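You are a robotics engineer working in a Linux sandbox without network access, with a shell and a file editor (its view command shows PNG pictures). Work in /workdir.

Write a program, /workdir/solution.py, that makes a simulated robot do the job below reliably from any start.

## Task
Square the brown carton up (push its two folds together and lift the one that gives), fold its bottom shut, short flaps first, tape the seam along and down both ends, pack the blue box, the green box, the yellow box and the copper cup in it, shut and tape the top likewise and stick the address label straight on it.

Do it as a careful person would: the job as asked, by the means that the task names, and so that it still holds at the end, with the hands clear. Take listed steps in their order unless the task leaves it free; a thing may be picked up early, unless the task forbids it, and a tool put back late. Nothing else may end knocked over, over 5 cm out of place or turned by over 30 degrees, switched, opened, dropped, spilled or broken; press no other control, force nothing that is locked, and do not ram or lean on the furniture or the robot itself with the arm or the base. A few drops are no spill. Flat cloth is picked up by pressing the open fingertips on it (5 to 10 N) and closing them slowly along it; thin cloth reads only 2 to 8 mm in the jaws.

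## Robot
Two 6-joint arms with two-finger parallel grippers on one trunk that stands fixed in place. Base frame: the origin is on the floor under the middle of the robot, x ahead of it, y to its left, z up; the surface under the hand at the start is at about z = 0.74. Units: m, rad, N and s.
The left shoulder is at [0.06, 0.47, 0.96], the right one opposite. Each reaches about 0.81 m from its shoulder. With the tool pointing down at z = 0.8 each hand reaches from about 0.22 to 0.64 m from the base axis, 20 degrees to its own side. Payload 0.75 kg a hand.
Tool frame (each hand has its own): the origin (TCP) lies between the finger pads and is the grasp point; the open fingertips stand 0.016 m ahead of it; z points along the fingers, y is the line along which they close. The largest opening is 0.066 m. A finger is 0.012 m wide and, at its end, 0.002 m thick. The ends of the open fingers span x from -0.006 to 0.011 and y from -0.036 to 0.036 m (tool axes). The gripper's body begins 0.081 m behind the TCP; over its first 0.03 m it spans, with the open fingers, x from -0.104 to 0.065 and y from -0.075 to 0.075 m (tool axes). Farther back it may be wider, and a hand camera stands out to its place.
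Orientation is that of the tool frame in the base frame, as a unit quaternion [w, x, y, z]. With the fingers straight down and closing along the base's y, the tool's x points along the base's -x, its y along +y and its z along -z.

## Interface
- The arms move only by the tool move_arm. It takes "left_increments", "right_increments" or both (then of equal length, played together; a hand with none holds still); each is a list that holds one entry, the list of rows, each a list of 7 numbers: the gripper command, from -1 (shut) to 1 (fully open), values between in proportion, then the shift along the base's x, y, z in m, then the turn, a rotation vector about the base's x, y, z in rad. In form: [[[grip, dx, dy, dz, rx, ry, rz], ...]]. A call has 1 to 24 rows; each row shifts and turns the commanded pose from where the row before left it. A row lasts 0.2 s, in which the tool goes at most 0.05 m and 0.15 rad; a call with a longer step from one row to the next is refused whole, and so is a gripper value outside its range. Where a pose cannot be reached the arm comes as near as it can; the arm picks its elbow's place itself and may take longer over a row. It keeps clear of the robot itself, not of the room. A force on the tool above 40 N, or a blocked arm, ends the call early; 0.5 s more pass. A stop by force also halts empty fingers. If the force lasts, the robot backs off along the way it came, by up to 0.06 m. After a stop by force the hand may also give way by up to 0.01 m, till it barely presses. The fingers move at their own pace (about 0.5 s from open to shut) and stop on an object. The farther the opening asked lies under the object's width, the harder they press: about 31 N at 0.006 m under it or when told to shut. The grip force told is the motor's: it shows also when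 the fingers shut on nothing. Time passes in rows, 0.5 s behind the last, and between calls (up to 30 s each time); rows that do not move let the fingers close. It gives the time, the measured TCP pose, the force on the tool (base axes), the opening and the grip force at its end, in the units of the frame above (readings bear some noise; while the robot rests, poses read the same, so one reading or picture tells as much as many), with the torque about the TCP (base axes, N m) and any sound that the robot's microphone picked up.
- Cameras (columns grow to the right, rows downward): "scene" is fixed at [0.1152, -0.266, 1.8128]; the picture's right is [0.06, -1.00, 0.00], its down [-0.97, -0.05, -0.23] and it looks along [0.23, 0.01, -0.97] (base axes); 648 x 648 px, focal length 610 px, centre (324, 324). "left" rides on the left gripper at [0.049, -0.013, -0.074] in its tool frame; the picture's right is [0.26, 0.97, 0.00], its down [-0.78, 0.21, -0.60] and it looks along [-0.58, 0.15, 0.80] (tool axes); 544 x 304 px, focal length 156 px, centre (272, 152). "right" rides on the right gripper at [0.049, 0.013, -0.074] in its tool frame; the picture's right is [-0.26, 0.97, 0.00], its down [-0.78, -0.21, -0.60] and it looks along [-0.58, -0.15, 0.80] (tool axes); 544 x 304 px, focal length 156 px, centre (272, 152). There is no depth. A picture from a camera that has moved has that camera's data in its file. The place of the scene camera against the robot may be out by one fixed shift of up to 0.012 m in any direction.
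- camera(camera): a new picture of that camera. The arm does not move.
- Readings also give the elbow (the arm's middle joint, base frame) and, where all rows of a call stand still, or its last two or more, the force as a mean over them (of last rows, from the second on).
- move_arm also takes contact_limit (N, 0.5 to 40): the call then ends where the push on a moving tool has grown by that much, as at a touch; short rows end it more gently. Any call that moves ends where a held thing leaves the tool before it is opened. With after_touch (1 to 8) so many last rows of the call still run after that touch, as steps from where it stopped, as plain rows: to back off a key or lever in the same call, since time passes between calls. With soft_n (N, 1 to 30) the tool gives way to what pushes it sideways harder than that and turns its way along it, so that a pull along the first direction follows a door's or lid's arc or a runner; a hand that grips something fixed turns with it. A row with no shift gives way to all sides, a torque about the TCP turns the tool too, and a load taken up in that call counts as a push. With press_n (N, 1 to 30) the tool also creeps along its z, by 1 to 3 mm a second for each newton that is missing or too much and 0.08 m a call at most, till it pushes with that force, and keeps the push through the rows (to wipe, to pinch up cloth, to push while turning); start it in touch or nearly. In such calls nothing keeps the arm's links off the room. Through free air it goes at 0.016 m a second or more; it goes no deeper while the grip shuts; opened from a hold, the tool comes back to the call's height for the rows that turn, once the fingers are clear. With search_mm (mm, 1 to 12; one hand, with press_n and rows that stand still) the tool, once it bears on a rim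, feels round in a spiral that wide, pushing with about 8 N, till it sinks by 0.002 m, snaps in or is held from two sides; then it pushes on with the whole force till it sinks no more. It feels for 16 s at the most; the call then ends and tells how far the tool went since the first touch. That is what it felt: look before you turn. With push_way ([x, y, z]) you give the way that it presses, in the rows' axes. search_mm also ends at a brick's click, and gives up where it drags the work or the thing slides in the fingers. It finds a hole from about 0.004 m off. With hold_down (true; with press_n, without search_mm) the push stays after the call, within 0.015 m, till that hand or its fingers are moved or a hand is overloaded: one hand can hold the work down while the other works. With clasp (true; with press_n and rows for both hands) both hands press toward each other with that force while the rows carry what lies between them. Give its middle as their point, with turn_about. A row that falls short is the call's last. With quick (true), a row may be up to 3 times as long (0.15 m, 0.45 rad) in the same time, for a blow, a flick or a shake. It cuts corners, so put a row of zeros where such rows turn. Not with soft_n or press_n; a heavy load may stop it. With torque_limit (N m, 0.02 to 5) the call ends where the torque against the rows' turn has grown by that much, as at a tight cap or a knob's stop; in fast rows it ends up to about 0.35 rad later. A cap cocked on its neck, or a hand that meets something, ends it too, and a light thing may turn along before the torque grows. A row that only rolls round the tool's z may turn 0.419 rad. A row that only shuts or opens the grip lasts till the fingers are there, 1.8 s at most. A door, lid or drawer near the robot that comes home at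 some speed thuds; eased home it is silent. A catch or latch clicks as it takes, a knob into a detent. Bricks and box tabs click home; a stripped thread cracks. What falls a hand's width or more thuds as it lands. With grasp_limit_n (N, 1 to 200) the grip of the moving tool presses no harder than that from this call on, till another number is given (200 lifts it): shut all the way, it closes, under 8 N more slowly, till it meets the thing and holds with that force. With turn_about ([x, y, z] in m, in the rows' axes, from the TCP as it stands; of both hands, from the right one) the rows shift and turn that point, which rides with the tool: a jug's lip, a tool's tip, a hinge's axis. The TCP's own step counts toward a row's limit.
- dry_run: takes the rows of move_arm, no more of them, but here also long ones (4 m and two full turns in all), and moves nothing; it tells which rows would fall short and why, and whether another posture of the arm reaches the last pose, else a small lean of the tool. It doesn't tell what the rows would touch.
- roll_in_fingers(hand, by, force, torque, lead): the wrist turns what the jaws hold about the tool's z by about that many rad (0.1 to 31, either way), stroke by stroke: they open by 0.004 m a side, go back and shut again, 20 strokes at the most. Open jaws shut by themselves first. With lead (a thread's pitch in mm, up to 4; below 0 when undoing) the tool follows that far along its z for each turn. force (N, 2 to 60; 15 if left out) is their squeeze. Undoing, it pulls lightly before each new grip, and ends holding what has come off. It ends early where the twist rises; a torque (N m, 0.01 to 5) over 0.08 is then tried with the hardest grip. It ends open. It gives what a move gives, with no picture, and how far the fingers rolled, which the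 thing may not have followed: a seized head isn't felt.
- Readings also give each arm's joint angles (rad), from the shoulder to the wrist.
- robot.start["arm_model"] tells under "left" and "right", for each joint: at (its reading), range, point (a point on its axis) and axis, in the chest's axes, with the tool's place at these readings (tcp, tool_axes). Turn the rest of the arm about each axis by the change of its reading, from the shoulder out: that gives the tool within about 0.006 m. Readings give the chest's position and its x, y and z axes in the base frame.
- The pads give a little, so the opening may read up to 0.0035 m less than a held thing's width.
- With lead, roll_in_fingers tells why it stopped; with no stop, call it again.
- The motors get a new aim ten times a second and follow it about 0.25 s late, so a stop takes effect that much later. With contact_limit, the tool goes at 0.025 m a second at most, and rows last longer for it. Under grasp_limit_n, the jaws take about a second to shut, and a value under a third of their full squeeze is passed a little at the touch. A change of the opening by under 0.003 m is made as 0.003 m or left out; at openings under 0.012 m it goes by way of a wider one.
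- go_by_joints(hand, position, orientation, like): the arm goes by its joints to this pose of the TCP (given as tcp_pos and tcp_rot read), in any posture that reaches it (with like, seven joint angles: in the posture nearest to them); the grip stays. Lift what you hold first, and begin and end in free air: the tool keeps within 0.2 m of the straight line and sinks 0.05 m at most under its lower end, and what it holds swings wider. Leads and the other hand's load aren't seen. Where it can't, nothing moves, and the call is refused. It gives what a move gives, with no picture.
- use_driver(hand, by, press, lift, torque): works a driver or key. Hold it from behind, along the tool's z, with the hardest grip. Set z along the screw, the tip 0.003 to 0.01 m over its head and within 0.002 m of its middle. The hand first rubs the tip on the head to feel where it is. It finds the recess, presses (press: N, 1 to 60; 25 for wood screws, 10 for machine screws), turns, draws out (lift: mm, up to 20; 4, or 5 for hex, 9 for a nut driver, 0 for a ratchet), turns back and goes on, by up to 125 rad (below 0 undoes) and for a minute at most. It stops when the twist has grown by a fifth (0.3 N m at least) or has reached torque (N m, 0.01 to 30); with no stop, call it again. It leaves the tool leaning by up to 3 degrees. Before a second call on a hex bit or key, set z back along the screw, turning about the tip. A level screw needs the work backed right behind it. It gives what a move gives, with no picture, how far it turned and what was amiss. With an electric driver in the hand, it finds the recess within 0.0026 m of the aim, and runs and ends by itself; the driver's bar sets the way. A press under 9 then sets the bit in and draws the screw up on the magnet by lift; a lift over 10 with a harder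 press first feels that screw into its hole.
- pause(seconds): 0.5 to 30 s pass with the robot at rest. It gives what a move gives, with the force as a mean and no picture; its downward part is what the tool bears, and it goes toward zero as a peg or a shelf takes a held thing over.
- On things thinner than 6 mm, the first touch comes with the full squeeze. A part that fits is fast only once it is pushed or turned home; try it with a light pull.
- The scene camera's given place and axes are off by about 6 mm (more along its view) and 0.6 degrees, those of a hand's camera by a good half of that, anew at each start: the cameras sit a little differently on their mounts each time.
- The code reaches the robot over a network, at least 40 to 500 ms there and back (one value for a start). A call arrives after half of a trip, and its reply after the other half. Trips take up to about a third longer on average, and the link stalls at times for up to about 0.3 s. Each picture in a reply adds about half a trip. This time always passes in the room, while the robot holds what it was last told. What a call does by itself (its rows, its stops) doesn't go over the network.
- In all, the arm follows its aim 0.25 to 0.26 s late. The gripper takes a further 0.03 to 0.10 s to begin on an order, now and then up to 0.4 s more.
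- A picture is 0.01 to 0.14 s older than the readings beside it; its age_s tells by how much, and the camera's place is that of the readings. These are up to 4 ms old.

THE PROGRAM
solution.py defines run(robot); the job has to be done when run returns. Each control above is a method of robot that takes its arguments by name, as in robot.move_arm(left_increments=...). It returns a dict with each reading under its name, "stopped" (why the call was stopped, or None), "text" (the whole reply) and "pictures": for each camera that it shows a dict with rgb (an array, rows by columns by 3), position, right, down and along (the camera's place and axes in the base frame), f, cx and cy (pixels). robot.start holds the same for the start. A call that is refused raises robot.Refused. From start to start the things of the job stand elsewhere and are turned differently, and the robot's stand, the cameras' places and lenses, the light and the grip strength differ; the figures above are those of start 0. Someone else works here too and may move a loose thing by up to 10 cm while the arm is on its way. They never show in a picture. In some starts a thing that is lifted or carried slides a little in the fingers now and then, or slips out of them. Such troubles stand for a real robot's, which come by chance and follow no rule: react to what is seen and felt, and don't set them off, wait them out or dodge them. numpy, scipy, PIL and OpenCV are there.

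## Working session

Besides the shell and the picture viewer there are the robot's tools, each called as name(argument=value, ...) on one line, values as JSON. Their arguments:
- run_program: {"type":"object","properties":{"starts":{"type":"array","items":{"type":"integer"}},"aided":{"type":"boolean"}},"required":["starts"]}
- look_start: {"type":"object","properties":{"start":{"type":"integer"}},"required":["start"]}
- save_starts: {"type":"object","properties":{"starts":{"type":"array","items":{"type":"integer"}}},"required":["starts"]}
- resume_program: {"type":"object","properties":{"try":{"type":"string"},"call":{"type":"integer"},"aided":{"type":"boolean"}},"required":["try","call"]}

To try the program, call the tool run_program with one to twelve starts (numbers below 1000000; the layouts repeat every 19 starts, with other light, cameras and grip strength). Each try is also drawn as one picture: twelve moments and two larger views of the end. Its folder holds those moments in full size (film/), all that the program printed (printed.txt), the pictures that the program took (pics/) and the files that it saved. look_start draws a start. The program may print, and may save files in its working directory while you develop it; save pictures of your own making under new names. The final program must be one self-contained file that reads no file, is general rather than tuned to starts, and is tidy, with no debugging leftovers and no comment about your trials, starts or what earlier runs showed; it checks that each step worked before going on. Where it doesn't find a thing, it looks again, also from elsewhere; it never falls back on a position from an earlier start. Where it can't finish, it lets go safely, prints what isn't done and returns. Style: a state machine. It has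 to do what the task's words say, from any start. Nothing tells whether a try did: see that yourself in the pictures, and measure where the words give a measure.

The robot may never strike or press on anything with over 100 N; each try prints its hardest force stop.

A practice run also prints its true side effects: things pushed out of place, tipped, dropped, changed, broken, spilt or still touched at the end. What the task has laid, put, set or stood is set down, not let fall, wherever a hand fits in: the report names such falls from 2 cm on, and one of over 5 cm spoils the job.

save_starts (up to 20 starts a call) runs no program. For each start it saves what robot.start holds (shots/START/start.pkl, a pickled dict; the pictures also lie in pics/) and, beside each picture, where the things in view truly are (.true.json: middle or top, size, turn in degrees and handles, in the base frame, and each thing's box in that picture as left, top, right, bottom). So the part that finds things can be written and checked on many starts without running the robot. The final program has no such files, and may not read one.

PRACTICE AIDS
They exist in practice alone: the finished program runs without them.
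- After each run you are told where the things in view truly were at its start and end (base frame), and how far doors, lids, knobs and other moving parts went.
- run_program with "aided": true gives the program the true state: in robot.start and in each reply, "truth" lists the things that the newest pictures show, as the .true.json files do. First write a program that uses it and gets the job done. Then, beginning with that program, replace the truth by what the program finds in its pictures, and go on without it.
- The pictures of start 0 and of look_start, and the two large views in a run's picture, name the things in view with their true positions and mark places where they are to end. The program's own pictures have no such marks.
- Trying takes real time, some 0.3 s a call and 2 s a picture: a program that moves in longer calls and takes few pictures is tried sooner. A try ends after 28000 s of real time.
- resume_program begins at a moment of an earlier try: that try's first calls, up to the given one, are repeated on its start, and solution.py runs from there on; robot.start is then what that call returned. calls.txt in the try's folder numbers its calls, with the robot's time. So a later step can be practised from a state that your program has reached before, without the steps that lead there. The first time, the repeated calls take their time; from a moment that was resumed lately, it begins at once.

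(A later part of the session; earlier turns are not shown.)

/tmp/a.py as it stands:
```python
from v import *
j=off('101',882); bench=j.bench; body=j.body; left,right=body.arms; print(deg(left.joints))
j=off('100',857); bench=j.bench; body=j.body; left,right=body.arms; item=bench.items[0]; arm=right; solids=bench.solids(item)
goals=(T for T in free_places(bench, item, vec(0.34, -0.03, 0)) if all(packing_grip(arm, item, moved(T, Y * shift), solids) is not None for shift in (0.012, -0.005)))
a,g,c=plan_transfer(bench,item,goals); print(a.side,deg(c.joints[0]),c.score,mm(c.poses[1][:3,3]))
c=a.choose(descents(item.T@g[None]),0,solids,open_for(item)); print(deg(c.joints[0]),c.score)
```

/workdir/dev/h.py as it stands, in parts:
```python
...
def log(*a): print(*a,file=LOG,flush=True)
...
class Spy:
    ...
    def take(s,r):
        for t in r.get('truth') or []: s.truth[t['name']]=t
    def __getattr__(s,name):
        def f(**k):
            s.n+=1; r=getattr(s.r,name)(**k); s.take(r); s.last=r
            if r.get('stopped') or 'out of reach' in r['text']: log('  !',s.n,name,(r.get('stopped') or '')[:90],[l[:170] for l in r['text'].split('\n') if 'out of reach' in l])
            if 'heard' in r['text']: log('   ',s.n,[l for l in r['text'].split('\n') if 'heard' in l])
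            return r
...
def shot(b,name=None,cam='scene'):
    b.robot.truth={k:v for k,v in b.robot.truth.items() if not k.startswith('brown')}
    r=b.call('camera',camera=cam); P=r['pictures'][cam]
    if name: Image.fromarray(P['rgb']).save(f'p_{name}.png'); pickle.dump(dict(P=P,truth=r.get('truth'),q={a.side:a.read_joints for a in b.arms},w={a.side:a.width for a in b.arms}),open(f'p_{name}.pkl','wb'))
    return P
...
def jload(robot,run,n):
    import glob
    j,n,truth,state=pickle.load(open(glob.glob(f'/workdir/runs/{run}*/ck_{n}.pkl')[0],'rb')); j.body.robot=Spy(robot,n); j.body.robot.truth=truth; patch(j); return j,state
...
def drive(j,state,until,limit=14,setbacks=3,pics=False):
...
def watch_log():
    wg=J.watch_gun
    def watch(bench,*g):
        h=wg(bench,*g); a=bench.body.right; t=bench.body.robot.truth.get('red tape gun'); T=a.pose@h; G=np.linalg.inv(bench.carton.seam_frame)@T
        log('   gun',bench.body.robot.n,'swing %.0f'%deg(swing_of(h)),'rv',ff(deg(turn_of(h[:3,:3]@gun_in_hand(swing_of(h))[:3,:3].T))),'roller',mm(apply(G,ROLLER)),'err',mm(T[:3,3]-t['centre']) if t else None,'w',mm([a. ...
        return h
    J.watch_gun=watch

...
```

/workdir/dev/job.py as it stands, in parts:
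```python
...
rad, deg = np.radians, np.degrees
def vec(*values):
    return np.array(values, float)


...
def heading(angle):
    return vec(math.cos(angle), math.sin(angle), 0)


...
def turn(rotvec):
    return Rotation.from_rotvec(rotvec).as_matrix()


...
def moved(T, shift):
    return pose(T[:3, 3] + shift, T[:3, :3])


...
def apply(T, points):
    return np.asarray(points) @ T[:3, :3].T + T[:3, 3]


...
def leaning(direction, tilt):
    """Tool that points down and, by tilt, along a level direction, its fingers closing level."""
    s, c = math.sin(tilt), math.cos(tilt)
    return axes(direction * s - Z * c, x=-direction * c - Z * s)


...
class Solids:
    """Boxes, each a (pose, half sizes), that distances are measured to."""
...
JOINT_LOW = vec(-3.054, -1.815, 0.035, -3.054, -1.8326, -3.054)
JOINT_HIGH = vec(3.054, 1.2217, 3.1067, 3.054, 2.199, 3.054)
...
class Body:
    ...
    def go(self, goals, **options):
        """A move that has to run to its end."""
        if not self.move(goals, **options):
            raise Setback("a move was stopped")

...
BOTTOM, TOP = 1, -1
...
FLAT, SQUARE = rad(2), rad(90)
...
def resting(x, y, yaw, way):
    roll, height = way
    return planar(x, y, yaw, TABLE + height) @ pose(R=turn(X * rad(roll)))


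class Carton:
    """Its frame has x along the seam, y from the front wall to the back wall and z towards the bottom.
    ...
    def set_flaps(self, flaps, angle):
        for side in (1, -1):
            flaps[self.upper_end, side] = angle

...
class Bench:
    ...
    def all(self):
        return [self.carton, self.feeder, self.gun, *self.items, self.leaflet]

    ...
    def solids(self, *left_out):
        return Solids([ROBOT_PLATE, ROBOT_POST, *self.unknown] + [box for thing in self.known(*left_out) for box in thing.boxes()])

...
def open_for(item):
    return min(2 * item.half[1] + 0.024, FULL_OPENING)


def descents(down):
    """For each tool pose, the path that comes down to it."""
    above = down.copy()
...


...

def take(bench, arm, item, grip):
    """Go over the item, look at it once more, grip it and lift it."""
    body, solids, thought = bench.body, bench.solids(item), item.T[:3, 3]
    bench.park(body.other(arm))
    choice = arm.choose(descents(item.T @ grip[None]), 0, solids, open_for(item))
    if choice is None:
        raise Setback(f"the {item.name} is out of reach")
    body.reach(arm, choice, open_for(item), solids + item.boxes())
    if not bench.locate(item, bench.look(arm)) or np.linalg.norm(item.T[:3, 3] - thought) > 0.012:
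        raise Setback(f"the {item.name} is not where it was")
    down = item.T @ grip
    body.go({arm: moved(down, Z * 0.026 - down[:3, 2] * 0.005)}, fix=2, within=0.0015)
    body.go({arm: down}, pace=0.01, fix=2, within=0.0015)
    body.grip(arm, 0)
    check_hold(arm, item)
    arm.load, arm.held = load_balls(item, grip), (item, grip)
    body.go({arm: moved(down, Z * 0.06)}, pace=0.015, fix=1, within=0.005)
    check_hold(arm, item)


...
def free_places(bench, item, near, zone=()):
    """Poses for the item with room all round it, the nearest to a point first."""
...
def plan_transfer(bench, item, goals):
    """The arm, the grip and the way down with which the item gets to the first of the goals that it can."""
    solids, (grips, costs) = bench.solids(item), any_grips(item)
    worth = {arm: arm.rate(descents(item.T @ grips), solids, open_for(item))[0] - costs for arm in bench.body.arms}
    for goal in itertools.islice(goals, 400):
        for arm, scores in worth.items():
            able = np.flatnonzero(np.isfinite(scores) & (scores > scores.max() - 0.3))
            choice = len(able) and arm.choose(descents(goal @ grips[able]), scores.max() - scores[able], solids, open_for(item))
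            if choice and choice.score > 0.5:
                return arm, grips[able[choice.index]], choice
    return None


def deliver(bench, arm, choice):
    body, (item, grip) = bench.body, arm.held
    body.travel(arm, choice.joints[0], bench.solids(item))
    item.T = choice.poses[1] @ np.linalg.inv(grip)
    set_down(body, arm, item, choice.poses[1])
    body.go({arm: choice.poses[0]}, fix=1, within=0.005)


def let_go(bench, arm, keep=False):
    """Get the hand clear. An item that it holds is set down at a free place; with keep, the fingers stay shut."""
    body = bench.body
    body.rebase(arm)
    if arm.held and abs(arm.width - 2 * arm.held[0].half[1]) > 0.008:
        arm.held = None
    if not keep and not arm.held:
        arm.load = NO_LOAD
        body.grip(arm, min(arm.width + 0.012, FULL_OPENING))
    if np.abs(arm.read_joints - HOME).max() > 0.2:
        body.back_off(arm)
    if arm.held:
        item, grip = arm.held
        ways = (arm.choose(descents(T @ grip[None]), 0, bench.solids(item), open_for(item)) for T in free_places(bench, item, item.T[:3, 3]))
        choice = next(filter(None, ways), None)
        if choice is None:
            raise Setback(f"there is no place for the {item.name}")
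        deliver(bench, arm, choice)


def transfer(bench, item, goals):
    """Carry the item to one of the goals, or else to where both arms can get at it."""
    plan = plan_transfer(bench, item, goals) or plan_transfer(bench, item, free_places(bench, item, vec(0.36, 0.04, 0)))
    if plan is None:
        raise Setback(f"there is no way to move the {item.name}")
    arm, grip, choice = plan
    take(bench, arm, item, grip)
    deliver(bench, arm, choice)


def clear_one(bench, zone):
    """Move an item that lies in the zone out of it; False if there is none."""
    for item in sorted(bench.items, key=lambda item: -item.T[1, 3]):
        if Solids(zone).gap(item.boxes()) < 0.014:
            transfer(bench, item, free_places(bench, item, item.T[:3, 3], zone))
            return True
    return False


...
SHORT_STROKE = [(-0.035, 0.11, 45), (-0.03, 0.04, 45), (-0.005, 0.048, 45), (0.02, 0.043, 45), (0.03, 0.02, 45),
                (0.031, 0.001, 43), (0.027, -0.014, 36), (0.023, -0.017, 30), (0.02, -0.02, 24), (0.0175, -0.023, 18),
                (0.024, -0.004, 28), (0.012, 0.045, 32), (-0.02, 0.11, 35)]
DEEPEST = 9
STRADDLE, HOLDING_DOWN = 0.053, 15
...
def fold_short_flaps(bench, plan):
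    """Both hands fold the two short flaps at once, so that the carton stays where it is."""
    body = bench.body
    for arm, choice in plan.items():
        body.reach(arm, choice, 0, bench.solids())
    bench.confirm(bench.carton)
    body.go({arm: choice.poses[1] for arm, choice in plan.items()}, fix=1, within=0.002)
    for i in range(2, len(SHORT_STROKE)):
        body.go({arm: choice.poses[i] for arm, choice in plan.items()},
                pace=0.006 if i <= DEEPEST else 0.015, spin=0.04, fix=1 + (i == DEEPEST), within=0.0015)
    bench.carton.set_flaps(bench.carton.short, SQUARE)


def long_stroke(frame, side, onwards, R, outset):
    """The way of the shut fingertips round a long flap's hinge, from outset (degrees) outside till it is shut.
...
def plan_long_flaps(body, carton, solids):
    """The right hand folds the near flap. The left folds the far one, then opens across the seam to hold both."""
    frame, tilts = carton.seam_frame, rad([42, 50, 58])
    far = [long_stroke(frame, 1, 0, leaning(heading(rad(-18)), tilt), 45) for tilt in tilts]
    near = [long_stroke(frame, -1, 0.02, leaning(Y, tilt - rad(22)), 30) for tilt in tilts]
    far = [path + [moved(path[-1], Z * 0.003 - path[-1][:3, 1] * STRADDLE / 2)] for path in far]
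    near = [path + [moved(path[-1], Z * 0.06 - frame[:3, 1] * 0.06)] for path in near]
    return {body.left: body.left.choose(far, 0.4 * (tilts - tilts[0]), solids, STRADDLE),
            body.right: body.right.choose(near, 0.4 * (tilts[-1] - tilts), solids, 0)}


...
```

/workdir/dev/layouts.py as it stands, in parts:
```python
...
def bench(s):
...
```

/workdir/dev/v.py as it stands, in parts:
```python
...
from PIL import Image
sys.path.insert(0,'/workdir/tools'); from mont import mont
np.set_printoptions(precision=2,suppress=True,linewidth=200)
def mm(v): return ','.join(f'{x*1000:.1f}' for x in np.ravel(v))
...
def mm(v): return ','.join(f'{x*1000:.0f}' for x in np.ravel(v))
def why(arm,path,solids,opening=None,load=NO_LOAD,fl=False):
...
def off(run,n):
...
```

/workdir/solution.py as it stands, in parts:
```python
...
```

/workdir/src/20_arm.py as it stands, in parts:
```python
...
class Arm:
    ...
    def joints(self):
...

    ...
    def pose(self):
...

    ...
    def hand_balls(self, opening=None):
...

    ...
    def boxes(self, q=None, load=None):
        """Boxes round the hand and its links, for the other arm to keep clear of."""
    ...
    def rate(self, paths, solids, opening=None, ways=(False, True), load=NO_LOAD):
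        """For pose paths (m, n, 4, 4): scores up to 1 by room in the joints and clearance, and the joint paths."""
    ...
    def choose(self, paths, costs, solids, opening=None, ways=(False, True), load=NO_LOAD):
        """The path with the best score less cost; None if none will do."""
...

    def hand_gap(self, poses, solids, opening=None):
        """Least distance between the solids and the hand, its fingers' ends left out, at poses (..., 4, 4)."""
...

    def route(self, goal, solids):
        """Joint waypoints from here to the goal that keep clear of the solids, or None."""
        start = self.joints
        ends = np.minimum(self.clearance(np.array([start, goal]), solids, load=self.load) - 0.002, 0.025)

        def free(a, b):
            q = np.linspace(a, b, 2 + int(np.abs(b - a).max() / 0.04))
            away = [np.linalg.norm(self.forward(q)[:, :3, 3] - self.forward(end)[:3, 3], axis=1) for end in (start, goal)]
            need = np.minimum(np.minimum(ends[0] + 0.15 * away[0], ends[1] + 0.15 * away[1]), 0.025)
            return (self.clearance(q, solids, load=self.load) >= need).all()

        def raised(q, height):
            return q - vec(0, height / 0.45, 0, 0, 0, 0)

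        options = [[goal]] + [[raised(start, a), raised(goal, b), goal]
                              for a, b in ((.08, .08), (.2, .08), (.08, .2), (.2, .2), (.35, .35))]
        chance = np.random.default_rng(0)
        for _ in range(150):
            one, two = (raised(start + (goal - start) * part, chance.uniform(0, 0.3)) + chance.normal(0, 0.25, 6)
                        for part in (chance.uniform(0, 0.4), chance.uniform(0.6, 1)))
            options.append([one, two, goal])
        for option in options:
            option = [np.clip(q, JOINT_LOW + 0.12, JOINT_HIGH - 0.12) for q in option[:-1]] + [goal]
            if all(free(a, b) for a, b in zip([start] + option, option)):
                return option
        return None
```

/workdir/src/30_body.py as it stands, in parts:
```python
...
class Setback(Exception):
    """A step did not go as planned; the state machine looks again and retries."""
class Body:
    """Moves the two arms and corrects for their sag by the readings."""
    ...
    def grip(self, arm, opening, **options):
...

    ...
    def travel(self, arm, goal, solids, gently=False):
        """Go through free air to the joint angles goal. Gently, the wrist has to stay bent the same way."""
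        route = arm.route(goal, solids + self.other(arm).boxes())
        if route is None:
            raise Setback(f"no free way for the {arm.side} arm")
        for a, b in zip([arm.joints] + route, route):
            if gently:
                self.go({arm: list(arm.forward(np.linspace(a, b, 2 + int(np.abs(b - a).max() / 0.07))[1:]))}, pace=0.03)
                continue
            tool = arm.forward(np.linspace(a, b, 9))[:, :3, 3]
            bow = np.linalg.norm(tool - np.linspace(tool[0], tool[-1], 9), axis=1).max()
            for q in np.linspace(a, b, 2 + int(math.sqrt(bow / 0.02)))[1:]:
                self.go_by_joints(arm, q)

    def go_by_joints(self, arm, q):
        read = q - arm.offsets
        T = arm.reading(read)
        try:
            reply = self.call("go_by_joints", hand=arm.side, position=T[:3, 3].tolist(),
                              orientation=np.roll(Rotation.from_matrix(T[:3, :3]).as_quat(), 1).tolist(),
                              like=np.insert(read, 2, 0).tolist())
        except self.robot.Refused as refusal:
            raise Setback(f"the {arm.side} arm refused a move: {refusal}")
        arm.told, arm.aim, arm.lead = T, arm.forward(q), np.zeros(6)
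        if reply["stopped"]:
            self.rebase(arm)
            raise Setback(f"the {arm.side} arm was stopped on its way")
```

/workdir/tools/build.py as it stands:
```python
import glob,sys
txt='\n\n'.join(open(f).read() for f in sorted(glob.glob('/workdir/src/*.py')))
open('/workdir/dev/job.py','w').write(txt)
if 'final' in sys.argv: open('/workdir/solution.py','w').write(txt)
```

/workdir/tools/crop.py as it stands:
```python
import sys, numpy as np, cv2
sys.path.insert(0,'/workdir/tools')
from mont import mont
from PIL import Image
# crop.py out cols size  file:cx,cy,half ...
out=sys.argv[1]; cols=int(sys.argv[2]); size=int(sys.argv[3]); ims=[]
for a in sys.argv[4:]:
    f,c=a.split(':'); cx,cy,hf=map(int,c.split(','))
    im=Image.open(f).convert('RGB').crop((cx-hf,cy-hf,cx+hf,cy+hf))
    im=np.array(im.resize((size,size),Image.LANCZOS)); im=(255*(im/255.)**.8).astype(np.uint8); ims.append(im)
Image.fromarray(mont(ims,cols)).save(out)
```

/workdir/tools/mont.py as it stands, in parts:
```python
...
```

```bash
cd /workdir; tools/py - <<'E'
import sys; sys.path.insert(0,'/workdir/tools'); from sub import *
sub('55','''    worth = {arm: arm.rate(descents(item.T @ grips), solids, open_for(item))[0] - costs for arm in bench.body.arms}
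    for goal in itertools.islice(goals, 400):
        for arm, scores in worth.items():
            able = np.flatnonzero(np.isfinite(scores) & (scores > scores.max() - 0.3))
            choice = len(able) and arm.choose(descents(goal @ grips[able]), scores.max() - scores[able], solids, open_for(item))
            if choice and choice.score > 0.5:
                return arm, grips[able[choice.index]], choice
    return None
''','''    worth = {(arm, way): arm.rate(descents(item.T @ grips), solids, open_for(item), (way,))[0] - costs
             for way in (False, True) for arm in bench.body.arms}
    for goal in itertools.islice(goals, 400):
        for (arm, way), scores in worth.items():
            able = np.flatnonzero(np.isfinite(scores) & (scores > scores.max() - 0.3))
            choice = len(able) and arm.choose(descents(goal @ grips[able]), scores.max() - scores[able], solids, open_for(item), (way,))
            if choice and choice.score > 0.5:
                return arm, grips[able[choice.index]], choice
    return None
''','''def take(bench, arm, item, grip):''','''def take(bench, arm, item, grip, way):''',
'''    choice = arm.choose(descents(item.T @ grip[None]), 0, solids, open_for(item))
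    if choice is None:
        raise Setback(f"the {item.name} is out''','''    choice = arm.choose(descents(item.T @ grip[None]), 0, solids, open_for(item), (way,))
    if choice is None:
        raise Setback(f"the {item.name} is out''',
'''    take(bench, arm, item, grip)
''','''    take(bench, arm, item, grip, choice.joints[0, 4] < 0)
''','''    body.travel(arm, choice.joints[0], bench.solids(item))
''','''    body.travel(arm, choice.joints[0], bench.solids(item), gently=True)
''','''        ways = (arm.choose(descents(T @ grip[None]), 0, bench.solids(item), open_for(item)) for T in free_places(bench, item, item.T[:3, 3]))
        choice = next(filter(None, ways), None)
''','''        choice = next(filter(None, (arm.choose(descents(T @ grip[None]), 0, bench.solids(item), open_for(item), (arm.flipped,))
                                    for T in free_places(bench, item, item.T[:3, 3]))), None)
''')
sub('70','take(bench, arm, item, grip)','take(bench, arm, item, grip, False)')
sub('30','''            for q in np.linspace(a, b, 2 + int(math.sqrt(bow / 0.02)))[1:]:
                self.go_by_joints(arm, q)

    def go_by_joints(self, arm, q):
''','''            went = [self.go_by_joints(arm, q) for q in np.linspace(a, b, 2 + int(math.sqrt(bow / 0.02)))[1:]]
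            if not went[-1]:
                raise Setback(f"the {arm.side} arm refused a move")

    def go_by_joints(self, arm, q):
        """False if the robot refuses."""
''','''        except self.robot.Refused as refusal:
            raise Setback(f"the {arm.side} arm refused a move: {refusal}")
''','''        except self.robot.Refused:
            return False
''','''            raise Setback(f"the {arm.side} arm was stopped on its way")
''','''            raise Setback(f"the {arm.side} arm was stopped on its way")
        return True
''')
sub('20','''            option = [np.clip(q, JOINT_LOW + 0.12, JOINT_HIGH - 0.12) for q in option[:-1]] + [goal]
            if all(''','''            option = [np.clip(q, JOINT_LOW + 0.12, JOINT_HIGH - 0.12) for q in option[:-1]] + [goal]
            if start[4] * goal[4] > 0 and any(q[4] * np.sign(goal[4]) < 0.2 for q in option[:-1]):
                continue
            if all(''')
s=open('/workdir/dev/h.py').read()
s=s.replace("s.n+=1; r=getattr(s.r,name)(**k); s.take(r); s.last=r","""try: r=getattr(s.r,name)(**k)
            except s.Refused as e: log('  refused',s.n,name,str(e)[:90]); raise
            s.n+=1; s.take(r); s.last=r""")
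open('/workdir/dev/h.py','w').write(s)
E
python3 tools/build.py; tools/py /tmp/a.py; sed -n 1,3p runs/101*/calls.txt; grep -c . runs/101*/calls.txt
```

```text
[ 40.7   29.88  67.89  94.58 -19.1  -90.87]
left [ 73.62  36.2  101.67 -95.93  34.54 125.95] 0.6326650306823377 336,-32,765
[ 57.77  53.87  64.86 111.77 -24.13 -96.67] 0.3193511716894507
1 1.2 s go_by_joints
2 2.5 s go_by_joints
3 3.7 s go_by_joints
881
```

```bash
cd /workdir; tools/py - <<'E'
import sys; sys.path.insert(0,'/workdir/tools'); from sub import *
sub('55','free_places(bench, item, item.T[:3, 3], zone))','free_places(bench, item, STORE, zone))','free_places(bench, item, vec(0.36, 0.04, 0))','free_places(bench, item, HANDOVER)',
'''placing

''','''placing

# Items that are in the way go to the left; from one arm to the other they go by way of the middle.
STORE, HANDOVER = vec(0.34, 0.27, 0), vec(0.36, 0.04, 0)

''')
E
python3 tools/build.py
```

```text
(no output)
```

resume_program(try="100_start0", call=857, aided=true)

```text
start 0: the program ran to its end; ended at 1364 s after 208 calls; force stops 0; side effects: none; picture: runs/102_start0/film.png
truly, at the start (base frame, m): brown carton middle [0.371, -0.263, 0.742], turned -81.0 degrees; blue box middle [0.393, 0.156, 0.756], turned 113.0 degrees; brown carton inside top [0.327, -0.271, 0.818], turned -81.0 degrees; green box middle [0.287, -0.033, 0.754], turned 15.0 degrees; yellow box middle [0.393, -0.022, 0.752], turned 109.0 degrees; copper cup middle [0.239, 0.062, 0.761], turned 165.0 degrees; address label middle [0.525, 0.078, 0.815], turned -94.0 degrees; brown carton back wall middle [0.395, -0.411, 0.751], turned to 178.0 degrees (shut 90.0, open 0.0); brown carton back bottom flap middle [0.308, -0.426,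 0.751], turned to 0.0 degrees (shut 90.0, open 0.0); brown carton back top flap middle [0.483, -0.396, 0.751], turned to 0.0 degrees (shut 90.0, open 0.0); red tape gun middle [0.397, -0.602, 0.769], turned 6.0 degrees; brown carton front bottom flap middle [0.283, -0.278, 0.742], turned to 0.0 degrees (shut 90.0, open 0.0); label feeder middle [0.551, 0.076, 0.777], turned -94.0 degrees; brown carton front top flap middle [0.458, -0.249, 0.742], turned to 0.0 degrees (shut 90.0, open 0.0); brown carton left wall middle [0.365, -0.229, 0.748], turned to 2.0 degrees (shut 90.0, open 0.0); brown carton left bottom flap middle [0.281, -0.243, 0.748], turned to 0.0 degrees (shut 90.0, open 0.0)
truly, at the end (base frame, m): brown carton middle [0.427, -0.13, 0.792], turned -8.0 degrees; blue box middle [0.447, -0.196, 0.763], turned 69.0 degrees; brown carton inside top [0.417, -0.206, 0.748], turned -8.0 degrees; green box middle [0.346, -0.181, 0.761], turned 96.0 degrees; yellow box middle [0.499, -0.186, 0.759], turned -113.0 degrees; copper cup middle [0.4, -0.164, 0.767], turned 101.0 degrees; address label middle [0.525, 0.078, 0.815], turned -94.0 degrees; red tape gun middle [0.4, -0.602, 0.769], turned 6.0 degrees; brown carton back top flap middle [0.401, -0.28, 0.881], turned to 1.1 degrees (shut 90.0, open 0.0)
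truly, parts that move: brown carton back wall turns from 90 (shut) to 0 (open) degrees: 178 at the start, 88 to 178 on the way, 88 at the end; brown carton back bottom flap turns from 90 (shut) to 0 (open) degrees: 0 at the start, 0 to 90 on the way, 89.9 at the end; brown carton back top flap turns from 90 (shut) to 0 (open) degrees: 0 at the start, 0 to 1.1 on the way, 1.1 at the end; brown carton front bottom flap turns from 90 (shut) to 0 (open) degrees: 0 at the start, 0 to 90.1 on the way, 90 at the end; brown carton front top flap turns from 90 (shut) to 0 (open) degrees: 0 at the start, -1.4 to 0 on the way, -1.4 at the end; brown carton left wall turns from 90 (shut) to 0 (open) degrees: 2 at the start, 2 to 92 on the way, 92 at the end; brown carton left bottom flap turns from 90 (shut) to 0 (open) degrees: 0 at the start, 0 to 89.8 on the way, 89.7 at the end; brown carton right top flap turns from 90 (shut) to 0 (open) degrees: -0 at the start, -1.8 to -0 on the way, -1.5 at the end
```

```bash
cd /workdir; cd $(ls -d runs/*|tail -1); pwd; cat log.txt
```

```text
/workdir/runs/102_start0
857 pack
    861 seen C(417,-204) y-7 r180 a93/92 s90,90,0,0 l90,90,1,-2 [kb90 fb90 lb90 rb90] err cart(-2,1;0)
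884 pack
    889 seen C(417,-204) y-7 r180 a93/92 s90,90,0,0 l90,90,1,-2 [kb90 fb90 lb90 rb90] err cart(-2,1;0)
   in b(-78,401,9)y150t0 g(-72,14,14)y96t0 y(39,35,12)y-108t0 c(-209,243,14)y165t0
932 pack
    936 seen C(415,-205) y-8 r180 a93/92 s90,90,0,0 l90,90,1,-2 [kb90 fb90 lb90 rb90] err cart(-2,1;0)
962 pack
    967 seen C(415,-205) y-8 r180 a93/92 s90,90,0,0 l90,90,2,-2 [kb90 fb90 lb90 rb90] err cart(-2,1;0)
   in b(32,12,16)y69t6 g(-71,15,14)y96t0 y(81,30,12)y-113t0 c(-209,241,14)y165t0
1012 pack
    1016 seen C(415,-205) y-8 r180 a93/92 s90,90,0,0 l90,90,2,-2 [kb90 fb90 lb90 rb90] err cart(-2,1;0)
   in b(31,13,16)y69t6 g(-71,15,14)y96t0 y(81,30,12)y-113t0 c(-18,38,20)y98t6
1061 pack
    1065 seen C(415,-205) y-8 r180 a93/92 s90,90,0,0 l90,90,2,-2 [kb90 fb90 lb90 rb90] err cart(-2,1;0)
1065 END fold_short cart(-2,1;0) labe(-0,4;0) tape(-5,2;-0) leaf(-0,1;0)
```

```bash
cd /workdir/runs/102*; python3 /workdir/tools/crop.py /workdir/view/a.png 1 420 p_1065.png:570,560,200; python3 /workdir/tools/mont.py /workdir/view/c.png 2 1 /workdir/view/a.png p_inc.png
```

```text
(no output)
```

View /workdir/view/c.png

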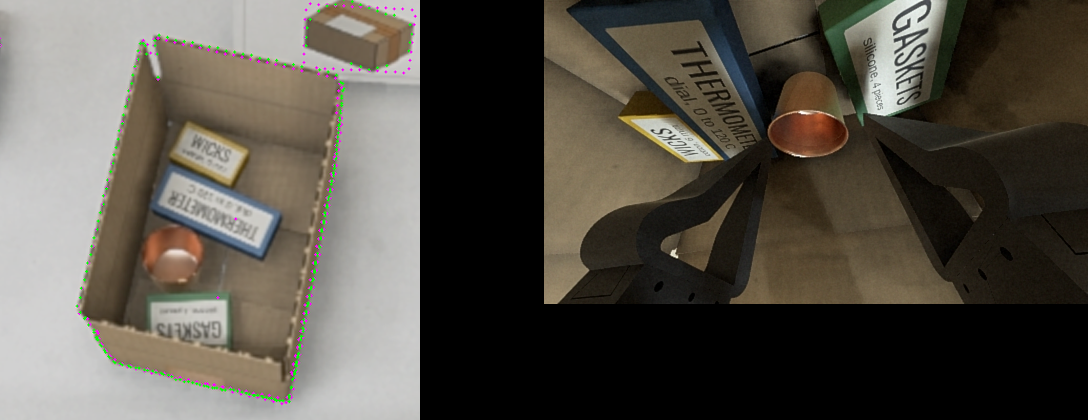

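```bash
cd /workdir; cat > solution.py <<'E'
import sys; sys.path.insert(0,'/workdir/dev'); from h import *
def run(robot):
    j,s=jload(robot,'102',1065); watch_log()
    drive(j,s,['done'],limit=14,setbacks=1,pics=True)
E
```

```text
(no output)
```

resume_program(try="102_start0", call=1065, aided=true)

```text
start 0: the program ran to its end; ended at 1435 s after 62 calls; force stops 0; side effects: spares carton left top is still touched; spares carton right top is still touched; spares carton back top is still touched; picture: runs/103_start0/film.png
truly, at the start (base frame, m): brown carton middle [0.371, -0.263, 0.742], turned -81.0 degrees; blue box middle [0.393, 0.156, 0.756], turned 113.0 degrees; brown carton inside top [0.327, -0.271, 0.818], turned -81.0 degrees; green box middle [0.287, -0.033, 0.754], turned 15.0 degrees; yellow box middle [0.393, -0.022, 0.752], turned 109.0 degrees; copper cup middle [0.239, 0.062, 0.761], turned 165.0 degrees; address label middle [0.525, 0.078, 0.815], turned -94.0 degrees; brown carton back wall middle [0.395, -0.411, 0.751], turned to 178.0 degrees (shut 90.0, open 0.0); brown carton back bottom flap middle [0.308, -0.426, 0.751], turned to 0.0 degrees (shut 90.0, open 0.0); brown carton back top flap middle [0.483, -0.396, 0.751], turned to 0.0 degrees (shut 90.0, open 0.0); red tape gun middle [0.397, -0.602, 0.769], turned 6.0 degrees; brown carton front bottom flap middle [0.283, -0.278, 0.742], turned to 0.0 degrees (shut 90.0, open 0.0); label feeder middle [0.551, 0.076, 0.777], turned -94.0 degrees; brown carton front top flap middle [0.458, -0.249, 0.742], turned to 0.0 degrees (shut 90.0, open 0.0); brown carton left wall middle [0.365, -0.229, 0.748], turned to 2.0 degrees (shut 90.0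, open 0.0); brown carton left bottom flap middle [0.281, -0.243, 0.748], turned to 0.0 degrees (shut 90.0, open 0.0)
truly, at the end (base frame, m): brown carton middle [0.411, -0.109, 0.792], turned -41.0 degrees; blue box middle [0.391, -0.175, 0.763], turned 36.0 degrees; brown carton inside top [0.361, -0.167, 0.748], turned -41.0 degrees; green box middle [0.315, -0.106, 0.761], turned 62.0 degrees; yellow box middle [0.441, -0.196, 0.759], turned -147.0 degrees; copper cup middle [0.37, -0.122, 0.767], turned 68.0 degrees; address label middle [0.525, 0.078, 0.815], turned -94.0 degrees; brown carton right top flap middle [0.428, -0.224, 0.807], turned to 146.7 degrees (shut 90.0, open 0.0); brown carton left top flap middle [0.291, -0.108, 0.809], turned to 142.6 degrees (shut 90.0, open 0.0); brown carton right wall middle [0.443, -0.238, 0.792], turned to 92.0 degrees (shut 90.0, open 0.0); brown carton right bottom flap middle [0.415, -0.212, 0.745], turned to 89.7 degrees (shut 90.0, open 0.0); brown carton left bottom flap middle [0.302, -0.118, 0.745], turned to 89.7 degrees (shut 90.0, open 0.0); brown carton back top flap middle [0.307, -0.222, 0.881], turned to 0.1 degrees (shut 90.0, open 0.0); brown carton front top flap middle [0.411, -0.108, 0.881], turned to -1.2 degrees (shut 90.0, open 0.0); brown carton back wall middle [0.307, -0.222, 0.792], turned to 88.0 degrees (shut 90.0, open 0.0); brown carton front bottom flap middle [0.386, -0.138, 0.742], turned to 90.0 degrees (shut 90.0, open 0.0)
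truly, parts that move: brown carton back wall turns from 90 (shut) to 0 (open) degrees: 178 at the start, 88 to 178 on the way, 88 at the end; brown carton back bottom flap turns from 90 (shut) to 0 (open) degrees: 0 at the start, 0 to 90 on the way, 89.9 at the end; brown carton back top flap turns from 90 (shut) to 0 (open) degrees: 0 at the start, 0 to 2 on the way, 0.1 at the end; brown carton front bottom flap turns from 90 (shut) to 0 (open) degrees: 0 at the start, 0 to 90.1 on the way, 90 at the end; brown carton front top flap turns from 90 (shut) to 0 (open) degrees: 0 at the start, -1.4 to 0 on the way, -1.2 at the end; brown carton left wall turns from 90 (shut) to 0 (open) degrees: 2 at the start, 2 to 92 on the way, 92 at the end; brown carton left bottom flap turns from 90 (shut) to 0 (open) degrees: 0 at the start, 0 to 89.8 on the way, 89.7 at the end; brown carton right top flap turns from 90 (shut) to 0 (open) degrees: -0 at the start, -1.8 to 152.4 on the way, 146.7 at the end
```

```bash
cd /workdir; cd $(ls -d runs/*|tail -1); pwd; cat log.txt | grep -v heard
```

```text
/workdir/runs/103_start0
1065 fold_short
    1066 seen C(415,-205) y-8 r180 a93/92 s90,90,0,0 l90,90,2,-2 [kb90 fb90 lb90 rb90] err cart(-2,1;0)
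1089 fold_short
    1093 seen C(358,-162) y-42 r180 a93/92 s90,90,0,0 l90,90,-0,-1 [kb90 fb90 lb90 rb90] err cart(-2,2;0)
  ! 1126 move_arm stopped in row 1 (left hand): the arm was blocked (hand on something outside); the command []
  SETBACK 1126 a move was stopped ['fold_short', 'fold_short_flaps', 'go']
1127 END fold_short cart(-1,5;-1) labe(-0,4;0) tape(-5,2;-0) leaf(-0,1;0)
```

```bash
cd /workdir; tools/py - <<'E'
import sys; sys.path.insert(0,'/workdir/tools'); from sub import *
sub('62','''    for i in range(2, len(SHORT_STROKE)):
        body.go({arm: choice.poses[i] for arm, choice in plan.items()},
                pace=0.006 if i <= DEEPEST else 0.015, spin=0.04, fix=1 + (i == DEEPEST), within=0.0015)
''','''    for i in range(2, len(SHORT_STROKE)):
        step = body.move if DEEPEST - 1 <= i <= DEEPEST + 1 else body.go
        step({arm: choice.poses[i] for arm, choice in plan.items()},
             pace=0.006 if i <= DEEPEST else 0.015, spin=0.04, fix=1 + (i == DEEPEST), within=0.0015)
''')
E
python3 tools/build.py; cat > solution.py <<'E'
import sys; sys.path.insert(0,'/workdir/dev'); from h import *
def run(robot):
    j,s=jload(robot,'103',1089); watch_log(); b=j.body; pl=Body.play
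    def play(s,tr,**k):
        r=pl(s,tr,**k); P=np.linalg.inv(j.bench.carton.seam_frame)
        if len(tr)==2 and apply(P,b.left.tip)[2]<-.012 and not j.bench.carton.short[TOP,1]:
            shot(b); T=b.robot.truth; log('  ',b.robot.n,[T.get(f'brown carton {k} top flap',{}).get('now') for k in('left','right')],' '.join(f"{a.side[0]} tip {mm(apply(P,a.tip))} e {mm(P[:3,:3]@(a.pose-a.aim)[:3,3])} lead {mm(P[:3,:3]@a.lead[:3])} F {ff(P[:3,:3]@a.force)}" for a in b.arms))
        return r
    Body.play=play
    drive(j,s,['done'],limit=14,setbacks=1,pics=True)
E
```

```text
(no output)
```

resume_program(try="103_start0", call=1089, aided=true)

```text
start 0: the program ran to its end; ended at 1520 s after 108 calls; force stops 0; side effects: spares carton back top is still touched; spares carton front top is still touched; picture: runs/104_start0/film.png
truly, at the start (base frame, m): brown carton middle [0.371, -0.263, 0.742], turned -81.0 degrees; blue box middle [0.393, 0.156, 0.756], turned 113.0 degrees; brown carton inside top [0.327, -0.271, 0.818], turned -81.0 degrees; green box middle [0.287, -0.033, 0.754], turned 15.0 degrees; yellow box middle [0.393, -0.022, 0.752], turned 109.0 degrees; copper cup middle [0.239, 0.062, 0.761], turned 165.0 degrees; address label middle [0.525, 0.078, 0.815], turned -94.0 degrees; brown carton back wall middle [0.395, -0.411, 0.751], turned to 178.0 degrees (shut 90.0, open 0.0); brown carton back bottom flap middle [0.308, -0.426, 0.751], turned to 0.0 degrees (shut 90.0, open 0.0); brown carton back top flap middle [0.483, -0.396, 0.751], turned to 0.0 degrees (shut 90.0, open 0.0); red tape gun middle [0.397, -0.602, 0.769], turned 6.0 degrees; brown carton front bottom flap middle [0.283, -0.278, 0.742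], turned to 0.0 degrees (shut 90.0, open 0.0); label feeder middle [0.551, 0.076, 0.777], turned -94.0 degrees; brown carton front top flap middle [0.458, -0.249, 0.742], turned to 0.0 degrees (shut 90.0, open 0.0); brown carton left wall middle [0.365, -0.229, 0.748], turned to 2.0 degrees (shut 90.0, open 0.0); brown carton left bottom flap middle [0.281, -0.243, 0.748], turned to 0.0 degrees (shut 90.0, open 0.0)
truly, at the end (base frame, m): blue box middle [0.428, -0.231, 0.763], turned 33.0 degrees; address label middle [0.525, 0.078, 0.815], turned -94.0 degrees; brown carton back top flap middle [0.367, -0.244, 0.85], turned to 79.0 degrees (shut 90.0, open 0.0); brown carton left top flap middle [0.343, -0.167, 0.84], turned to 89.4 degrees (shut 90.0, open 0.0); brown carton front top flap middle [0.427, -0.191, 0.855], turned to 72.2 degrees (shut 90.0, open 0.0); brown carton back wall middle [0.341, -0.271, 0.792], turned to 88.2 degrees (shut 90.0, open 0.0); brown carton left wall middle [0.316, -0.14, 0.792], turned to 91.8 degrees (shut 90.0, open 0.0); brown carton right top flap middle [0.45, -0.269, 0.84], turned to 89.2 degrees (shut 90.0, open 0.0); brown carton right wall middle [0.476, -0.296, 0.792], turned to 91.8 degrees (shut 90.0, open 0.0); label feeder middle [0.551, 0.076, 0.777], turned -94.0 degrees; leaflet middle [0.681, -0.411, 0.873], turned -90.0 degrees; red tape gun middle [0.4, -0.602, 0.769], turned 6.0 degrees
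truly, parts that move: brown carton back wall turns from 90 (shut) to 0 (open) degrees: 178 at the start, 88 to 178 on the way, 88.2 at the end; brown carton back bottom flap turns from 90 (shut) to 0 (open) degrees: 0 at the start, 0 to 90 on the way, 90 at the end; brown carton back top flap turns from 90 (shut) to 0 (open) degrees: 0 at the start, -0.8 to 79 on the way, 79 at the end; brown carton front bottom flap turns from 90 (shut) to 0 (open) degrees: 0 at the start, 0 to 90 on the way, 90 at the end; brown carton front top flap turns from 90 (shut) to 0 (open) degrees: 0 at the start, -1.4 to 72.4 on the way, 72.2 at the end; brown carton left wall turns from 90 (shut) to 0 (open) degrees: 2 at the start, 2 to 92 on the way, 91.8 at the end; brown carton left bottom flap turns from 90 (shut) to 0 (open) degrees: 0 at the start, 0 to 89.7 on the way, 89.7 at the end; brown carton left top flap turns from 90 (shut) to 0 (open) degrees: 0 at the start, 0 to 146.8 on the way, 89.4 at the end
```

```bash
cd /workdir; cd $(ls -d runs/*|tail -1); pwd; cat log.txt | grep -v heard
```

```text
/workdir/runs/104_start0
1089 fold_short
    1093 seen C(358,-162) y-42 r180 a93/92 s90,90,0,0 l90,90,-0,-1 [kb90 fb90 lb90 rb90] err cart(-3,2;0)
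   1119 [132.8, 133.1] l tip -83,5,-21 e 1,5,-3 lead 1,4,-5 F -7,6,5 r tip 80,-0,-25 e -4,-0,-7 lead 2,-2,-5 F 1,7,9
   1121 [132.6, 133.1] l tip -84,4,-20 e 1,4,-2 lead -0,-1,-2 F -7,6,4 r tip 80,-1,-25 e -4,-0,-7 lead 6,-1,2 F -0,13,4
   1123 [139.3, 138.5] l tip -88,2,-21 e 1,2,-0 lead -0,-1,-2 F -8,5,4 r tip 82,-0,-28 e -6,-0,-7 lead 6,-1,2 F -3,11,4
   1125 [139.6, 138.9] l tip -88,2,-22 e 1,2,-1 lead -1,-3,-2 F -5,5,2 r tip 84,-1,-27 e -5,-1,-6 lead 12,-1,9 F -7,6,-1
   1127 [145.6, 145.2] l tip -89,1,-23 e 2,1,1 lead -1,-3,-2 F -4,5,2 r tip 89,-1,-27 e -3,-1,-3 lead 12,-1,9 F -5,11,2
   1129 [145.9, 145.3] l tip -90,0,-23 e 2,0,1 lead -4,-3,-2 F 1,4,2 r tip 89,-2,-27 e -3,-2,-3 lead 16,0,13 F -11,-0,-2
   1131 [146.8, 150.3] l tip -92,-2,-21 e 3,-2,6 lead -4,-3,-2 F -6,6,4 r tip 93,-1,-27 e -1,-1,-0 lead 16,0,13 F -3,11,3
  ! 1132 move_arm stopped in row 1 (left hand): the arm was blocked (hand on something outside); the command []
   1133 [146.3, 150.1] l tip -91,-2,-21 e 0,0,0 lead 0,0,0 F -2,2,1 r tip 93,-1,-26 e 0,0,0 lead 0,0,0 F -2,-2,0
   1135 [129.1, 98.9] l tip -86,3,-16 e 2,3,-8 lead 0,0,0 F 15,-8,1 r tip 87,1,-4 e -1,1,4 lead 0,0,0 F -7,-9,2
1140 fold_long
    1148 seen C(358,-163) y-41 r180 a93/88 s90,90,90,90 l90,90,-0,-1 [kb90 fb90 lb90 lt87 rt88] err cart(-3,2;-0)
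1165 fold_long
    1168 seen C(379,-220) y-45 r180 a93/88 s90,90,90,90 l90,90,-1,-1 [kb90 fb90 lb90 lt87 rt88] err cart(-3,2;-0)
  ! 1196 move_arm stopped in row 2 (left hand): the arm was blocked (hand on the other arm); the commanded p []
  SETBACK 1196 a move was stopped ['fold_long', 'fold_long_flaps', 'go']
1197 END fold_long labe(-0,4;0) tape(-5,2;-0) leaf(-0,1;0)
```

```bash
cd /workdir; cat > /tmp/a.py <<'E'
from v import *
j=off('104',1165); bench=j.bench; body=j.body; left,right=body.arms; C=bench.carton
def gap(Tl,Tr,ol=0,orr=0):
    a,b=left.hand_balls(ol),right.hand_balls(orr); A,B=apply(Tl,a[:,:3]),apply(Tr,b[:,:3])
    return (np.linalg.norm(A[:,None]-B[None],axis=2)-a[:,3,None]-b[None,:,3]).min()
F=pose()
for on in (0.02,0.04):
  for tl in(42,50,58,64):
    out=[]
    for tr in(20,28,36,44):
        far=long_stroke(F,1,0,leaning(heading(rad(-18)),rad(tl)),45); near=long_stroke(F,-1,on,leaning(Y,rad(tr)),30)
        far2=moved(far[-1], Z * 0.003 - far[-1][:3, 1] * STRADDLE / 2)
        out.append('%3.0f/%3.0f'%(1000*min(gap(a,b) for a,b in zip(far,near)),1000*gap(far2,near[-1],STRADDLE)))
    print(on,tl,' '.join(out))
for run,n in(('104',1197),('096',608)):
    j=off(run,n); c=j.bench.carton; p=plan_long_flaps(j.body,c,j.bench.solids(c)); print([(x.index,round(x.score,2)) for x in p.values()])
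    S=j.bench.solids(c); fr=c.seam_frame
    print([round(j.body.left.rate(np.array([long_stroke(fr,1,0,leaning(heading(rad(-18)),rad(t)),45)]),S,STRADDLE)[0][0],2) for t in(42,50,58,64)],[round(j.body.right.rate(np.array([long_stroke(fr,-1,.02,leaning(Y,rad(t)),30)]),S,0)[0][0],2) for t in(20,28,36,44)])
E
tools/py /tmp/a.py
```

```text
0.02 42 -15/ -2  -4/ -3  15/  4  36/ 18
0.02 50   5/ 18  16/ 19  32/ 26  49/ 26
0.02 58  25/ 26  37/ 26  48/ 27  49/ 27
0.02 64  41/ 27  48/ 27  49/ 27  49/ 27
0.04 42  -9/ 16   2/ 16  22/ 23  42/ 33
0.04 50   5/ 35  23/ 38  39/ 43  55/ 45
0.04 58  25/ 43  40/ 45  55/ 45  55/ 46
0.04 64  41/ 45  55/ 46  55/ 46  56/ 46
[(np.int64(0), np.float64(1.0)), (np.int64(0), np.float64(0.89))]
[np.float64(1.0), np.float64(0.33), np.float64(-inf), np.float64(-inf)] [np.float64(1.0), np.float64(0.31), np.float64(-inf), np.float64(-inf)]
[(np.int64(1), np.float64(0.82)), (np.int64(1), np.float64(0.94))]
[np.float64(0.61), np.float64(0.88), np.float64(-inf), np.float64(-inf)] [np.float64(1.0), np.float64(1.0), np.float64(0.67), np.float64(0.3)]
```

```bash
cd /workdir; cat > /tmp/a.py <<'E'
from v import *
j=off('104',1165); bench=j.bench; body=j.body; left,right=body.arms; C=bench.carton
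def gap(Tl,Tr,ol=0,orr=0):
    a,b=left.hand_balls(ol),right.hand_balls(orr); A,B=apply(Tl,a[:,:3]),apply(Tr,b[:,:3])
    return (np.linalg.norm(A[:,None]-B[None],axis=2)-a[:,3,None]-b[None,:,3]).min()
F=pose(); on=.03; J=[off('104',1197),off('096',608)]
for way,tr,roll in itertools.product((90,115),(20,30),(0,-35,-60)):
    R=leaning(heading(rad(way)),rad(tr))@turn(Z*rad(roll)); out=[]
    for tl in(42,50):
        far=long_stroke(F,1,0,leaning(heading(rad(-18)),rad(tl)),45); near=long_stroke(F,-1,on,R,30)
        far2=moved(far[-1], Z * 0.003 - far[-1][:3, 1] * STRADDLE / 2)
        out.append('%3.0f/%3.0f'%(1000*min(gap(a,b) for a,b in zip(far,near)),1000*gap(far2,near[-1],STRADDLE)))
    for j in J:
        c=j.bench.carton; out.append('%.2f'%j.body.right.rate(np.array([long_stroke(c.seam_frame,-1,on,R,30)]),j.bench.solids(c),0)[0][0])
    c=Carton(resting(0,0,0,UPRIGHT)); c.set_flaps(c.short,SQUARE); g=[]
    for T,a in zip(long_stroke(c.seam_frame,-1,on,R,30)[1:],(0,0,20,40,60,75,85,90)):
        c.set_flaps(c.long,rad(a)); g.append(right.hand_gap(T,Solids(c.boxes()),0))
    print(way,tr,roll,' '.join(out),mm([min(g)]),mm(R@X*-.1))
j=J[0]; c=j.bench.carton
why(j.body.left,long_stroke(c.seam_frame,1,0,leaning(heading(rad(-18)),rad(50)),45),j.bench.solids(c),STRADDLE)
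E
tools/py /tmp/a.py
```

```text
90 20 0 -11/  7   5/ 28 1.00 1.00 29 0,94,34
90 20 -35 -12/-14  -9/-10 1.00 1.00 29 -57,77,28
90 20 -60  20/ -0  19/ -2 1.00 1.00 29 -87,47,17
90 30 0   5/  8  23/ 31 -inf 1.00 33 0,87,50
90 30 -35   6/-15  13/ -3 -inf 1.00 33 -57,71,41
90 30 -60  34/ 17  43/ 20 -inf 1.00 33 -87,43,25
115 20 0 -18/-11  -4/  6 1.00 1.00 27 -40,85,34
115 20 -35   9/-11  11/ -9 1.00 1.00 27 -85,46,28
115 20 -60  36/ 25  50/ 30 1.00 1.00 26 -98,6,17
115 30 0   5/  2  22/ 24 1.00 1.00 28 -37,78,50
115 30 -35  28/  3  35/ 14 1.00 1.00 29 -82,40,41
115 30 -60  49/ 39  52/ 39 1.00 1.00 28 -97,3,25
 spare 81,95,88,83,79,76,75,75,75 
 gap 168,105,134,146,134,120,108,100,93
 q4 15,25,14,8,3,-0,-2,-4,-4
 q5 25,15,17,18,18,17,16,15,14
 q6 -19,-29,-17,-9,-4,1,3,4,5
```

```bash
cd /workdir; tools/py - <<'E'
import sys; sys.path.insert(0,'/workdir/tools'); from sub import *
sub('62','''    frame, tilts = carton.seam_frame, rad([42, 50, 58])
''','''    frame, tilts = carton.seam_frame, rad([38, 44, 50, 58])
''','''    near = [long_stroke(frame, -1, 0.02, leaning(Y, tilt - rad(22)), 30) for tilt in tilts]
''','''    near = [long_stroke(frame, -1, 0.03, leaning(heading(rad(115)), tilt) @ turn(Z * rad(-60)), 30) for tilt in rad([30, 20])]
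''','''body.left.choose(far, 0.4 * (tilts - tilts[0]), solids, STRADDLE)''','''body.left.choose(far, 0.4 * np.abs(tilts - tilts[1]), solids, STRADDLE)''',
'''body.right.choose(near, 0.4 * (tilts[-1] - tilts), solids, 0)''','''body.right.choose(near, 0, solids, 0)''',
'''fix=1 + (i == DEEPEST), within=0.0015)''','''fix=int(i != DEEPEST or not bench.carton.rigid), within=0.0015)''')
E
python3 tools/build.py; cat > solution.py <<'E'
import sys; sys.path.insert(0,'/workdir/dev'); from h import *
def run(robot):
    j,s=jload(robot,'104',1165); watch_log()
    drive(j,s,['done'],limit=14,setbacks=1,pics=True)
E
```

```text
(no output)
```

resume_program(try="104_start0", call=1165, aided=true)

```text
start 0: the program ran to its end; ended at 1669 s after 120 calls; force stops 0; side effects: spares carton front top is still touched; spares tape gun is still touched; picture: runs/105_start0/film.png
truly, at the start (base frame, m): brown carton middle [0.371, -0.263, 0.742], turned -81.0 degrees; blue box middle [0.393, 0.156, 0.756], turned 113.0 degrees; brown carton inside top [0.327, -0.271, 0.818], turned -81.0 degrees; green box middle [0.287, -0.033, 0.754], turned 15.0 degrees; yellow box middle [0.393, -0.022, 0.752], turned 109.0 degrees; copper cup middle [0.239, 0.062, 0.761], turned 165.0 degrees; address label middle [0.525, 0.078, 0.815], turned -94.0 degrees; brown carton back wall middle [0.395, -0.411, 0.751], turned to 178.0 degrees (shut 90.0, open 0.0); brown carton back bottom flap middle [0.308, -0.426, 0.751], turned to 0.0 degrees (shut 90.0, open 0.0); brown carton back top flap middle [0.483, -0.396, 0.751], turned to 0.0 degrees (shut 90.0, open 0.0); red tape gun middle [0.397, -0.602, 0.769], turned 6.0 degrees; brown carton front bottom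 flap middle [0.283, -0.278, 0.742], turned to 0.0 degrees (shut 90.0, open 0.0); label feeder middle [0.551, 0.076, 0.777], turned -94.0 degrees; brown carton front top flap middle [0.458, -0.249, 0.742], turned to 0.0 degrees (shut 90.0, open 0.0); brown carton left wall middle [0.365, -0.229, 0.748], turned to 2.0 degrees (shut 90.0, open 0.0); brown carton left bottom flap middle [0.281, -0.243, 0.748], turned to 0.0 degrees (shut 90.0, open 0.0)
truly, at the end (base frame, m): brown carton middle [0.421, -0.171, 0.792], turned -33.0 degrees; address label middle [0.525, 0.078, 0.815], turned -94.0 degrees; brown carton front top flap middle [0.4, -0.203, 0.843], turned to 90.3 degrees (shut 90.0, open 0.0); brown carton left top flap middle [0.314, -0.195, 0.839], turned to 90.0 degrees (shut 90.0, open 0.0); brown carton left wall middle [0.283, -0.173, 0.792], turned to 91.8 degrees (shut 90.0, open 0.0); brown carton back top flap middle [0.353, -0.265, 0.843], turned to 90.1 degrees (shut 90.0, open 0.0); red tape gun middle [0.184, -0.102, 0.888], turned -34.0 degrees; brown carton right top flap middle [0.439, -0.273, 0.839], turned to 90.0 degrees (shut 90.0, open 0.0); brown carton back wall middle [0.332, -0.297, 0.792], turned to 88.2 degrees (shut 90.0, open 0.0); brown carton right wall middle [0.47, -0.295, 0.792], turned to 91.8 degrees (shut 90.0, open 0.0); label feeder middle [0.551, 0.076, 0.777], turned -94.0 degrees; leaflet middle [0.681, -0.411, 0.873], turned -90.0 degrees
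truly, parts that move: brown carton back wall turns from 90 (shut) to 0 (open) degrees: 178 at the start, 88 to 178 on the way, 88.2 at the end; brown carton back bottom flap turns from 90 (shut) to 0 (open) degrees: 0 at the start, 0 to 90 on the way, 90 at the end; brown carton back top flap turns from 90 (shut) to 0 (open) degrees: 0 at the start, -0.8 to 90.3 on the way, 90.1 at the end; brown carton front bottom flap turns from 90 (shut) to 0 (open) degrees: 0 at the start, 0 to 90 on the way, 90 at the end; brown carton front top flap turns from 90 (shut) to 0 (open) degrees: 0 at the start, -1.3 to 90.3 on the way, 90.3 at the end; brown carton left wall turns from 90 (shut) to 0 (open) degrees: 2 at the start, 2 to 92 on the way, 91.8 at the end; brown carton left bottom flap turns from 90 (shut) to 0 (open) degrees: 0 at the start, 0 to 89.7 on the way, 89.7 at the end; brown carton left top flap turns from 90 (shut) to 0 (open) degrees: 0 at the start, 0 to 146.8 on the way, 90 at the end
```

```bash
cd /workdir; cd $(ls -d runs/*|tail -1); pwd; cat log.txt | sed "s/\['heard[^:]*: */[/" | cut -c1-150
```

```text
/workdir/runs/105_start0
1165 fold_long
    1168 seen C(379,-220) y-45 r180 a93/88 s90,90,90,90 l90,90,-2,-1 [kb90 fb90 lb90 lt87 rb90 rt88] err cart(-3,2;-0)
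1207 fetch_gun
   gun 1223 swing 58 rv 0,0,2 roller 376,-229,-8 err -3,1,4 w 22
1223 tape
   gun 1226 swing 58 rv -0,0,2 roller 165,-275,55 err -4,3,-0 w 22
   gun 1229 swing 61 rv 0,-0,0 roller 450,-170,185 err -0,-0,-2 w 22
   gun 1231 swing 60 rv -0,-0,-0 roller 487,-154,243 err -4,2,-0 w 22
   gun 1234 swing 43 rv -2,-0,-0 roller 476,-156,265 err -5,6,-3 w 22
   gun 1237 swing 46 rv 1,0,1 roller 273,-248,114 err -4,2,-1 w 22
   gun 1240 swing 48 rv -1,-0,-1 roller 146,-6,51 err -3,1,-0 w 22
    1243 [rip']
    1245 [rip']
   gun 1250 swing 48 rv 2,0,-4 roller 150,6,33 err -4,1,1 w 22
    1254 [rip, rip, rip']
   gun 1256 swing 49 rv -1,-0,-0 roller 48,11,11 err -3,2,-2 w 22
    1257 [rip, rip']
   gun 1267 swing 48 rv -2,-0,1 roller 13,1,11 err -3,2,-1 w 22
    1268 [rip, rip']
    1269 [rip, rip']
   gun 1271 swing 48 rv -2,-0,0 roller -60,-0,11 err -3,3,-2 w 22
    1272 [rip, rip']
   gun 1279 swing 49 rv 2,0,3 roller -134,4,30 err -3,3,-2 w 22
    1284 [rip, snap, rip']
  SETBACK 1284 the tape has parted ['tape', 'down_the_wall', 'roll', 'rips']
1285 END tape cart(-5,2;-1) labe(-0,4;0) leaf(-0,1;0)
```

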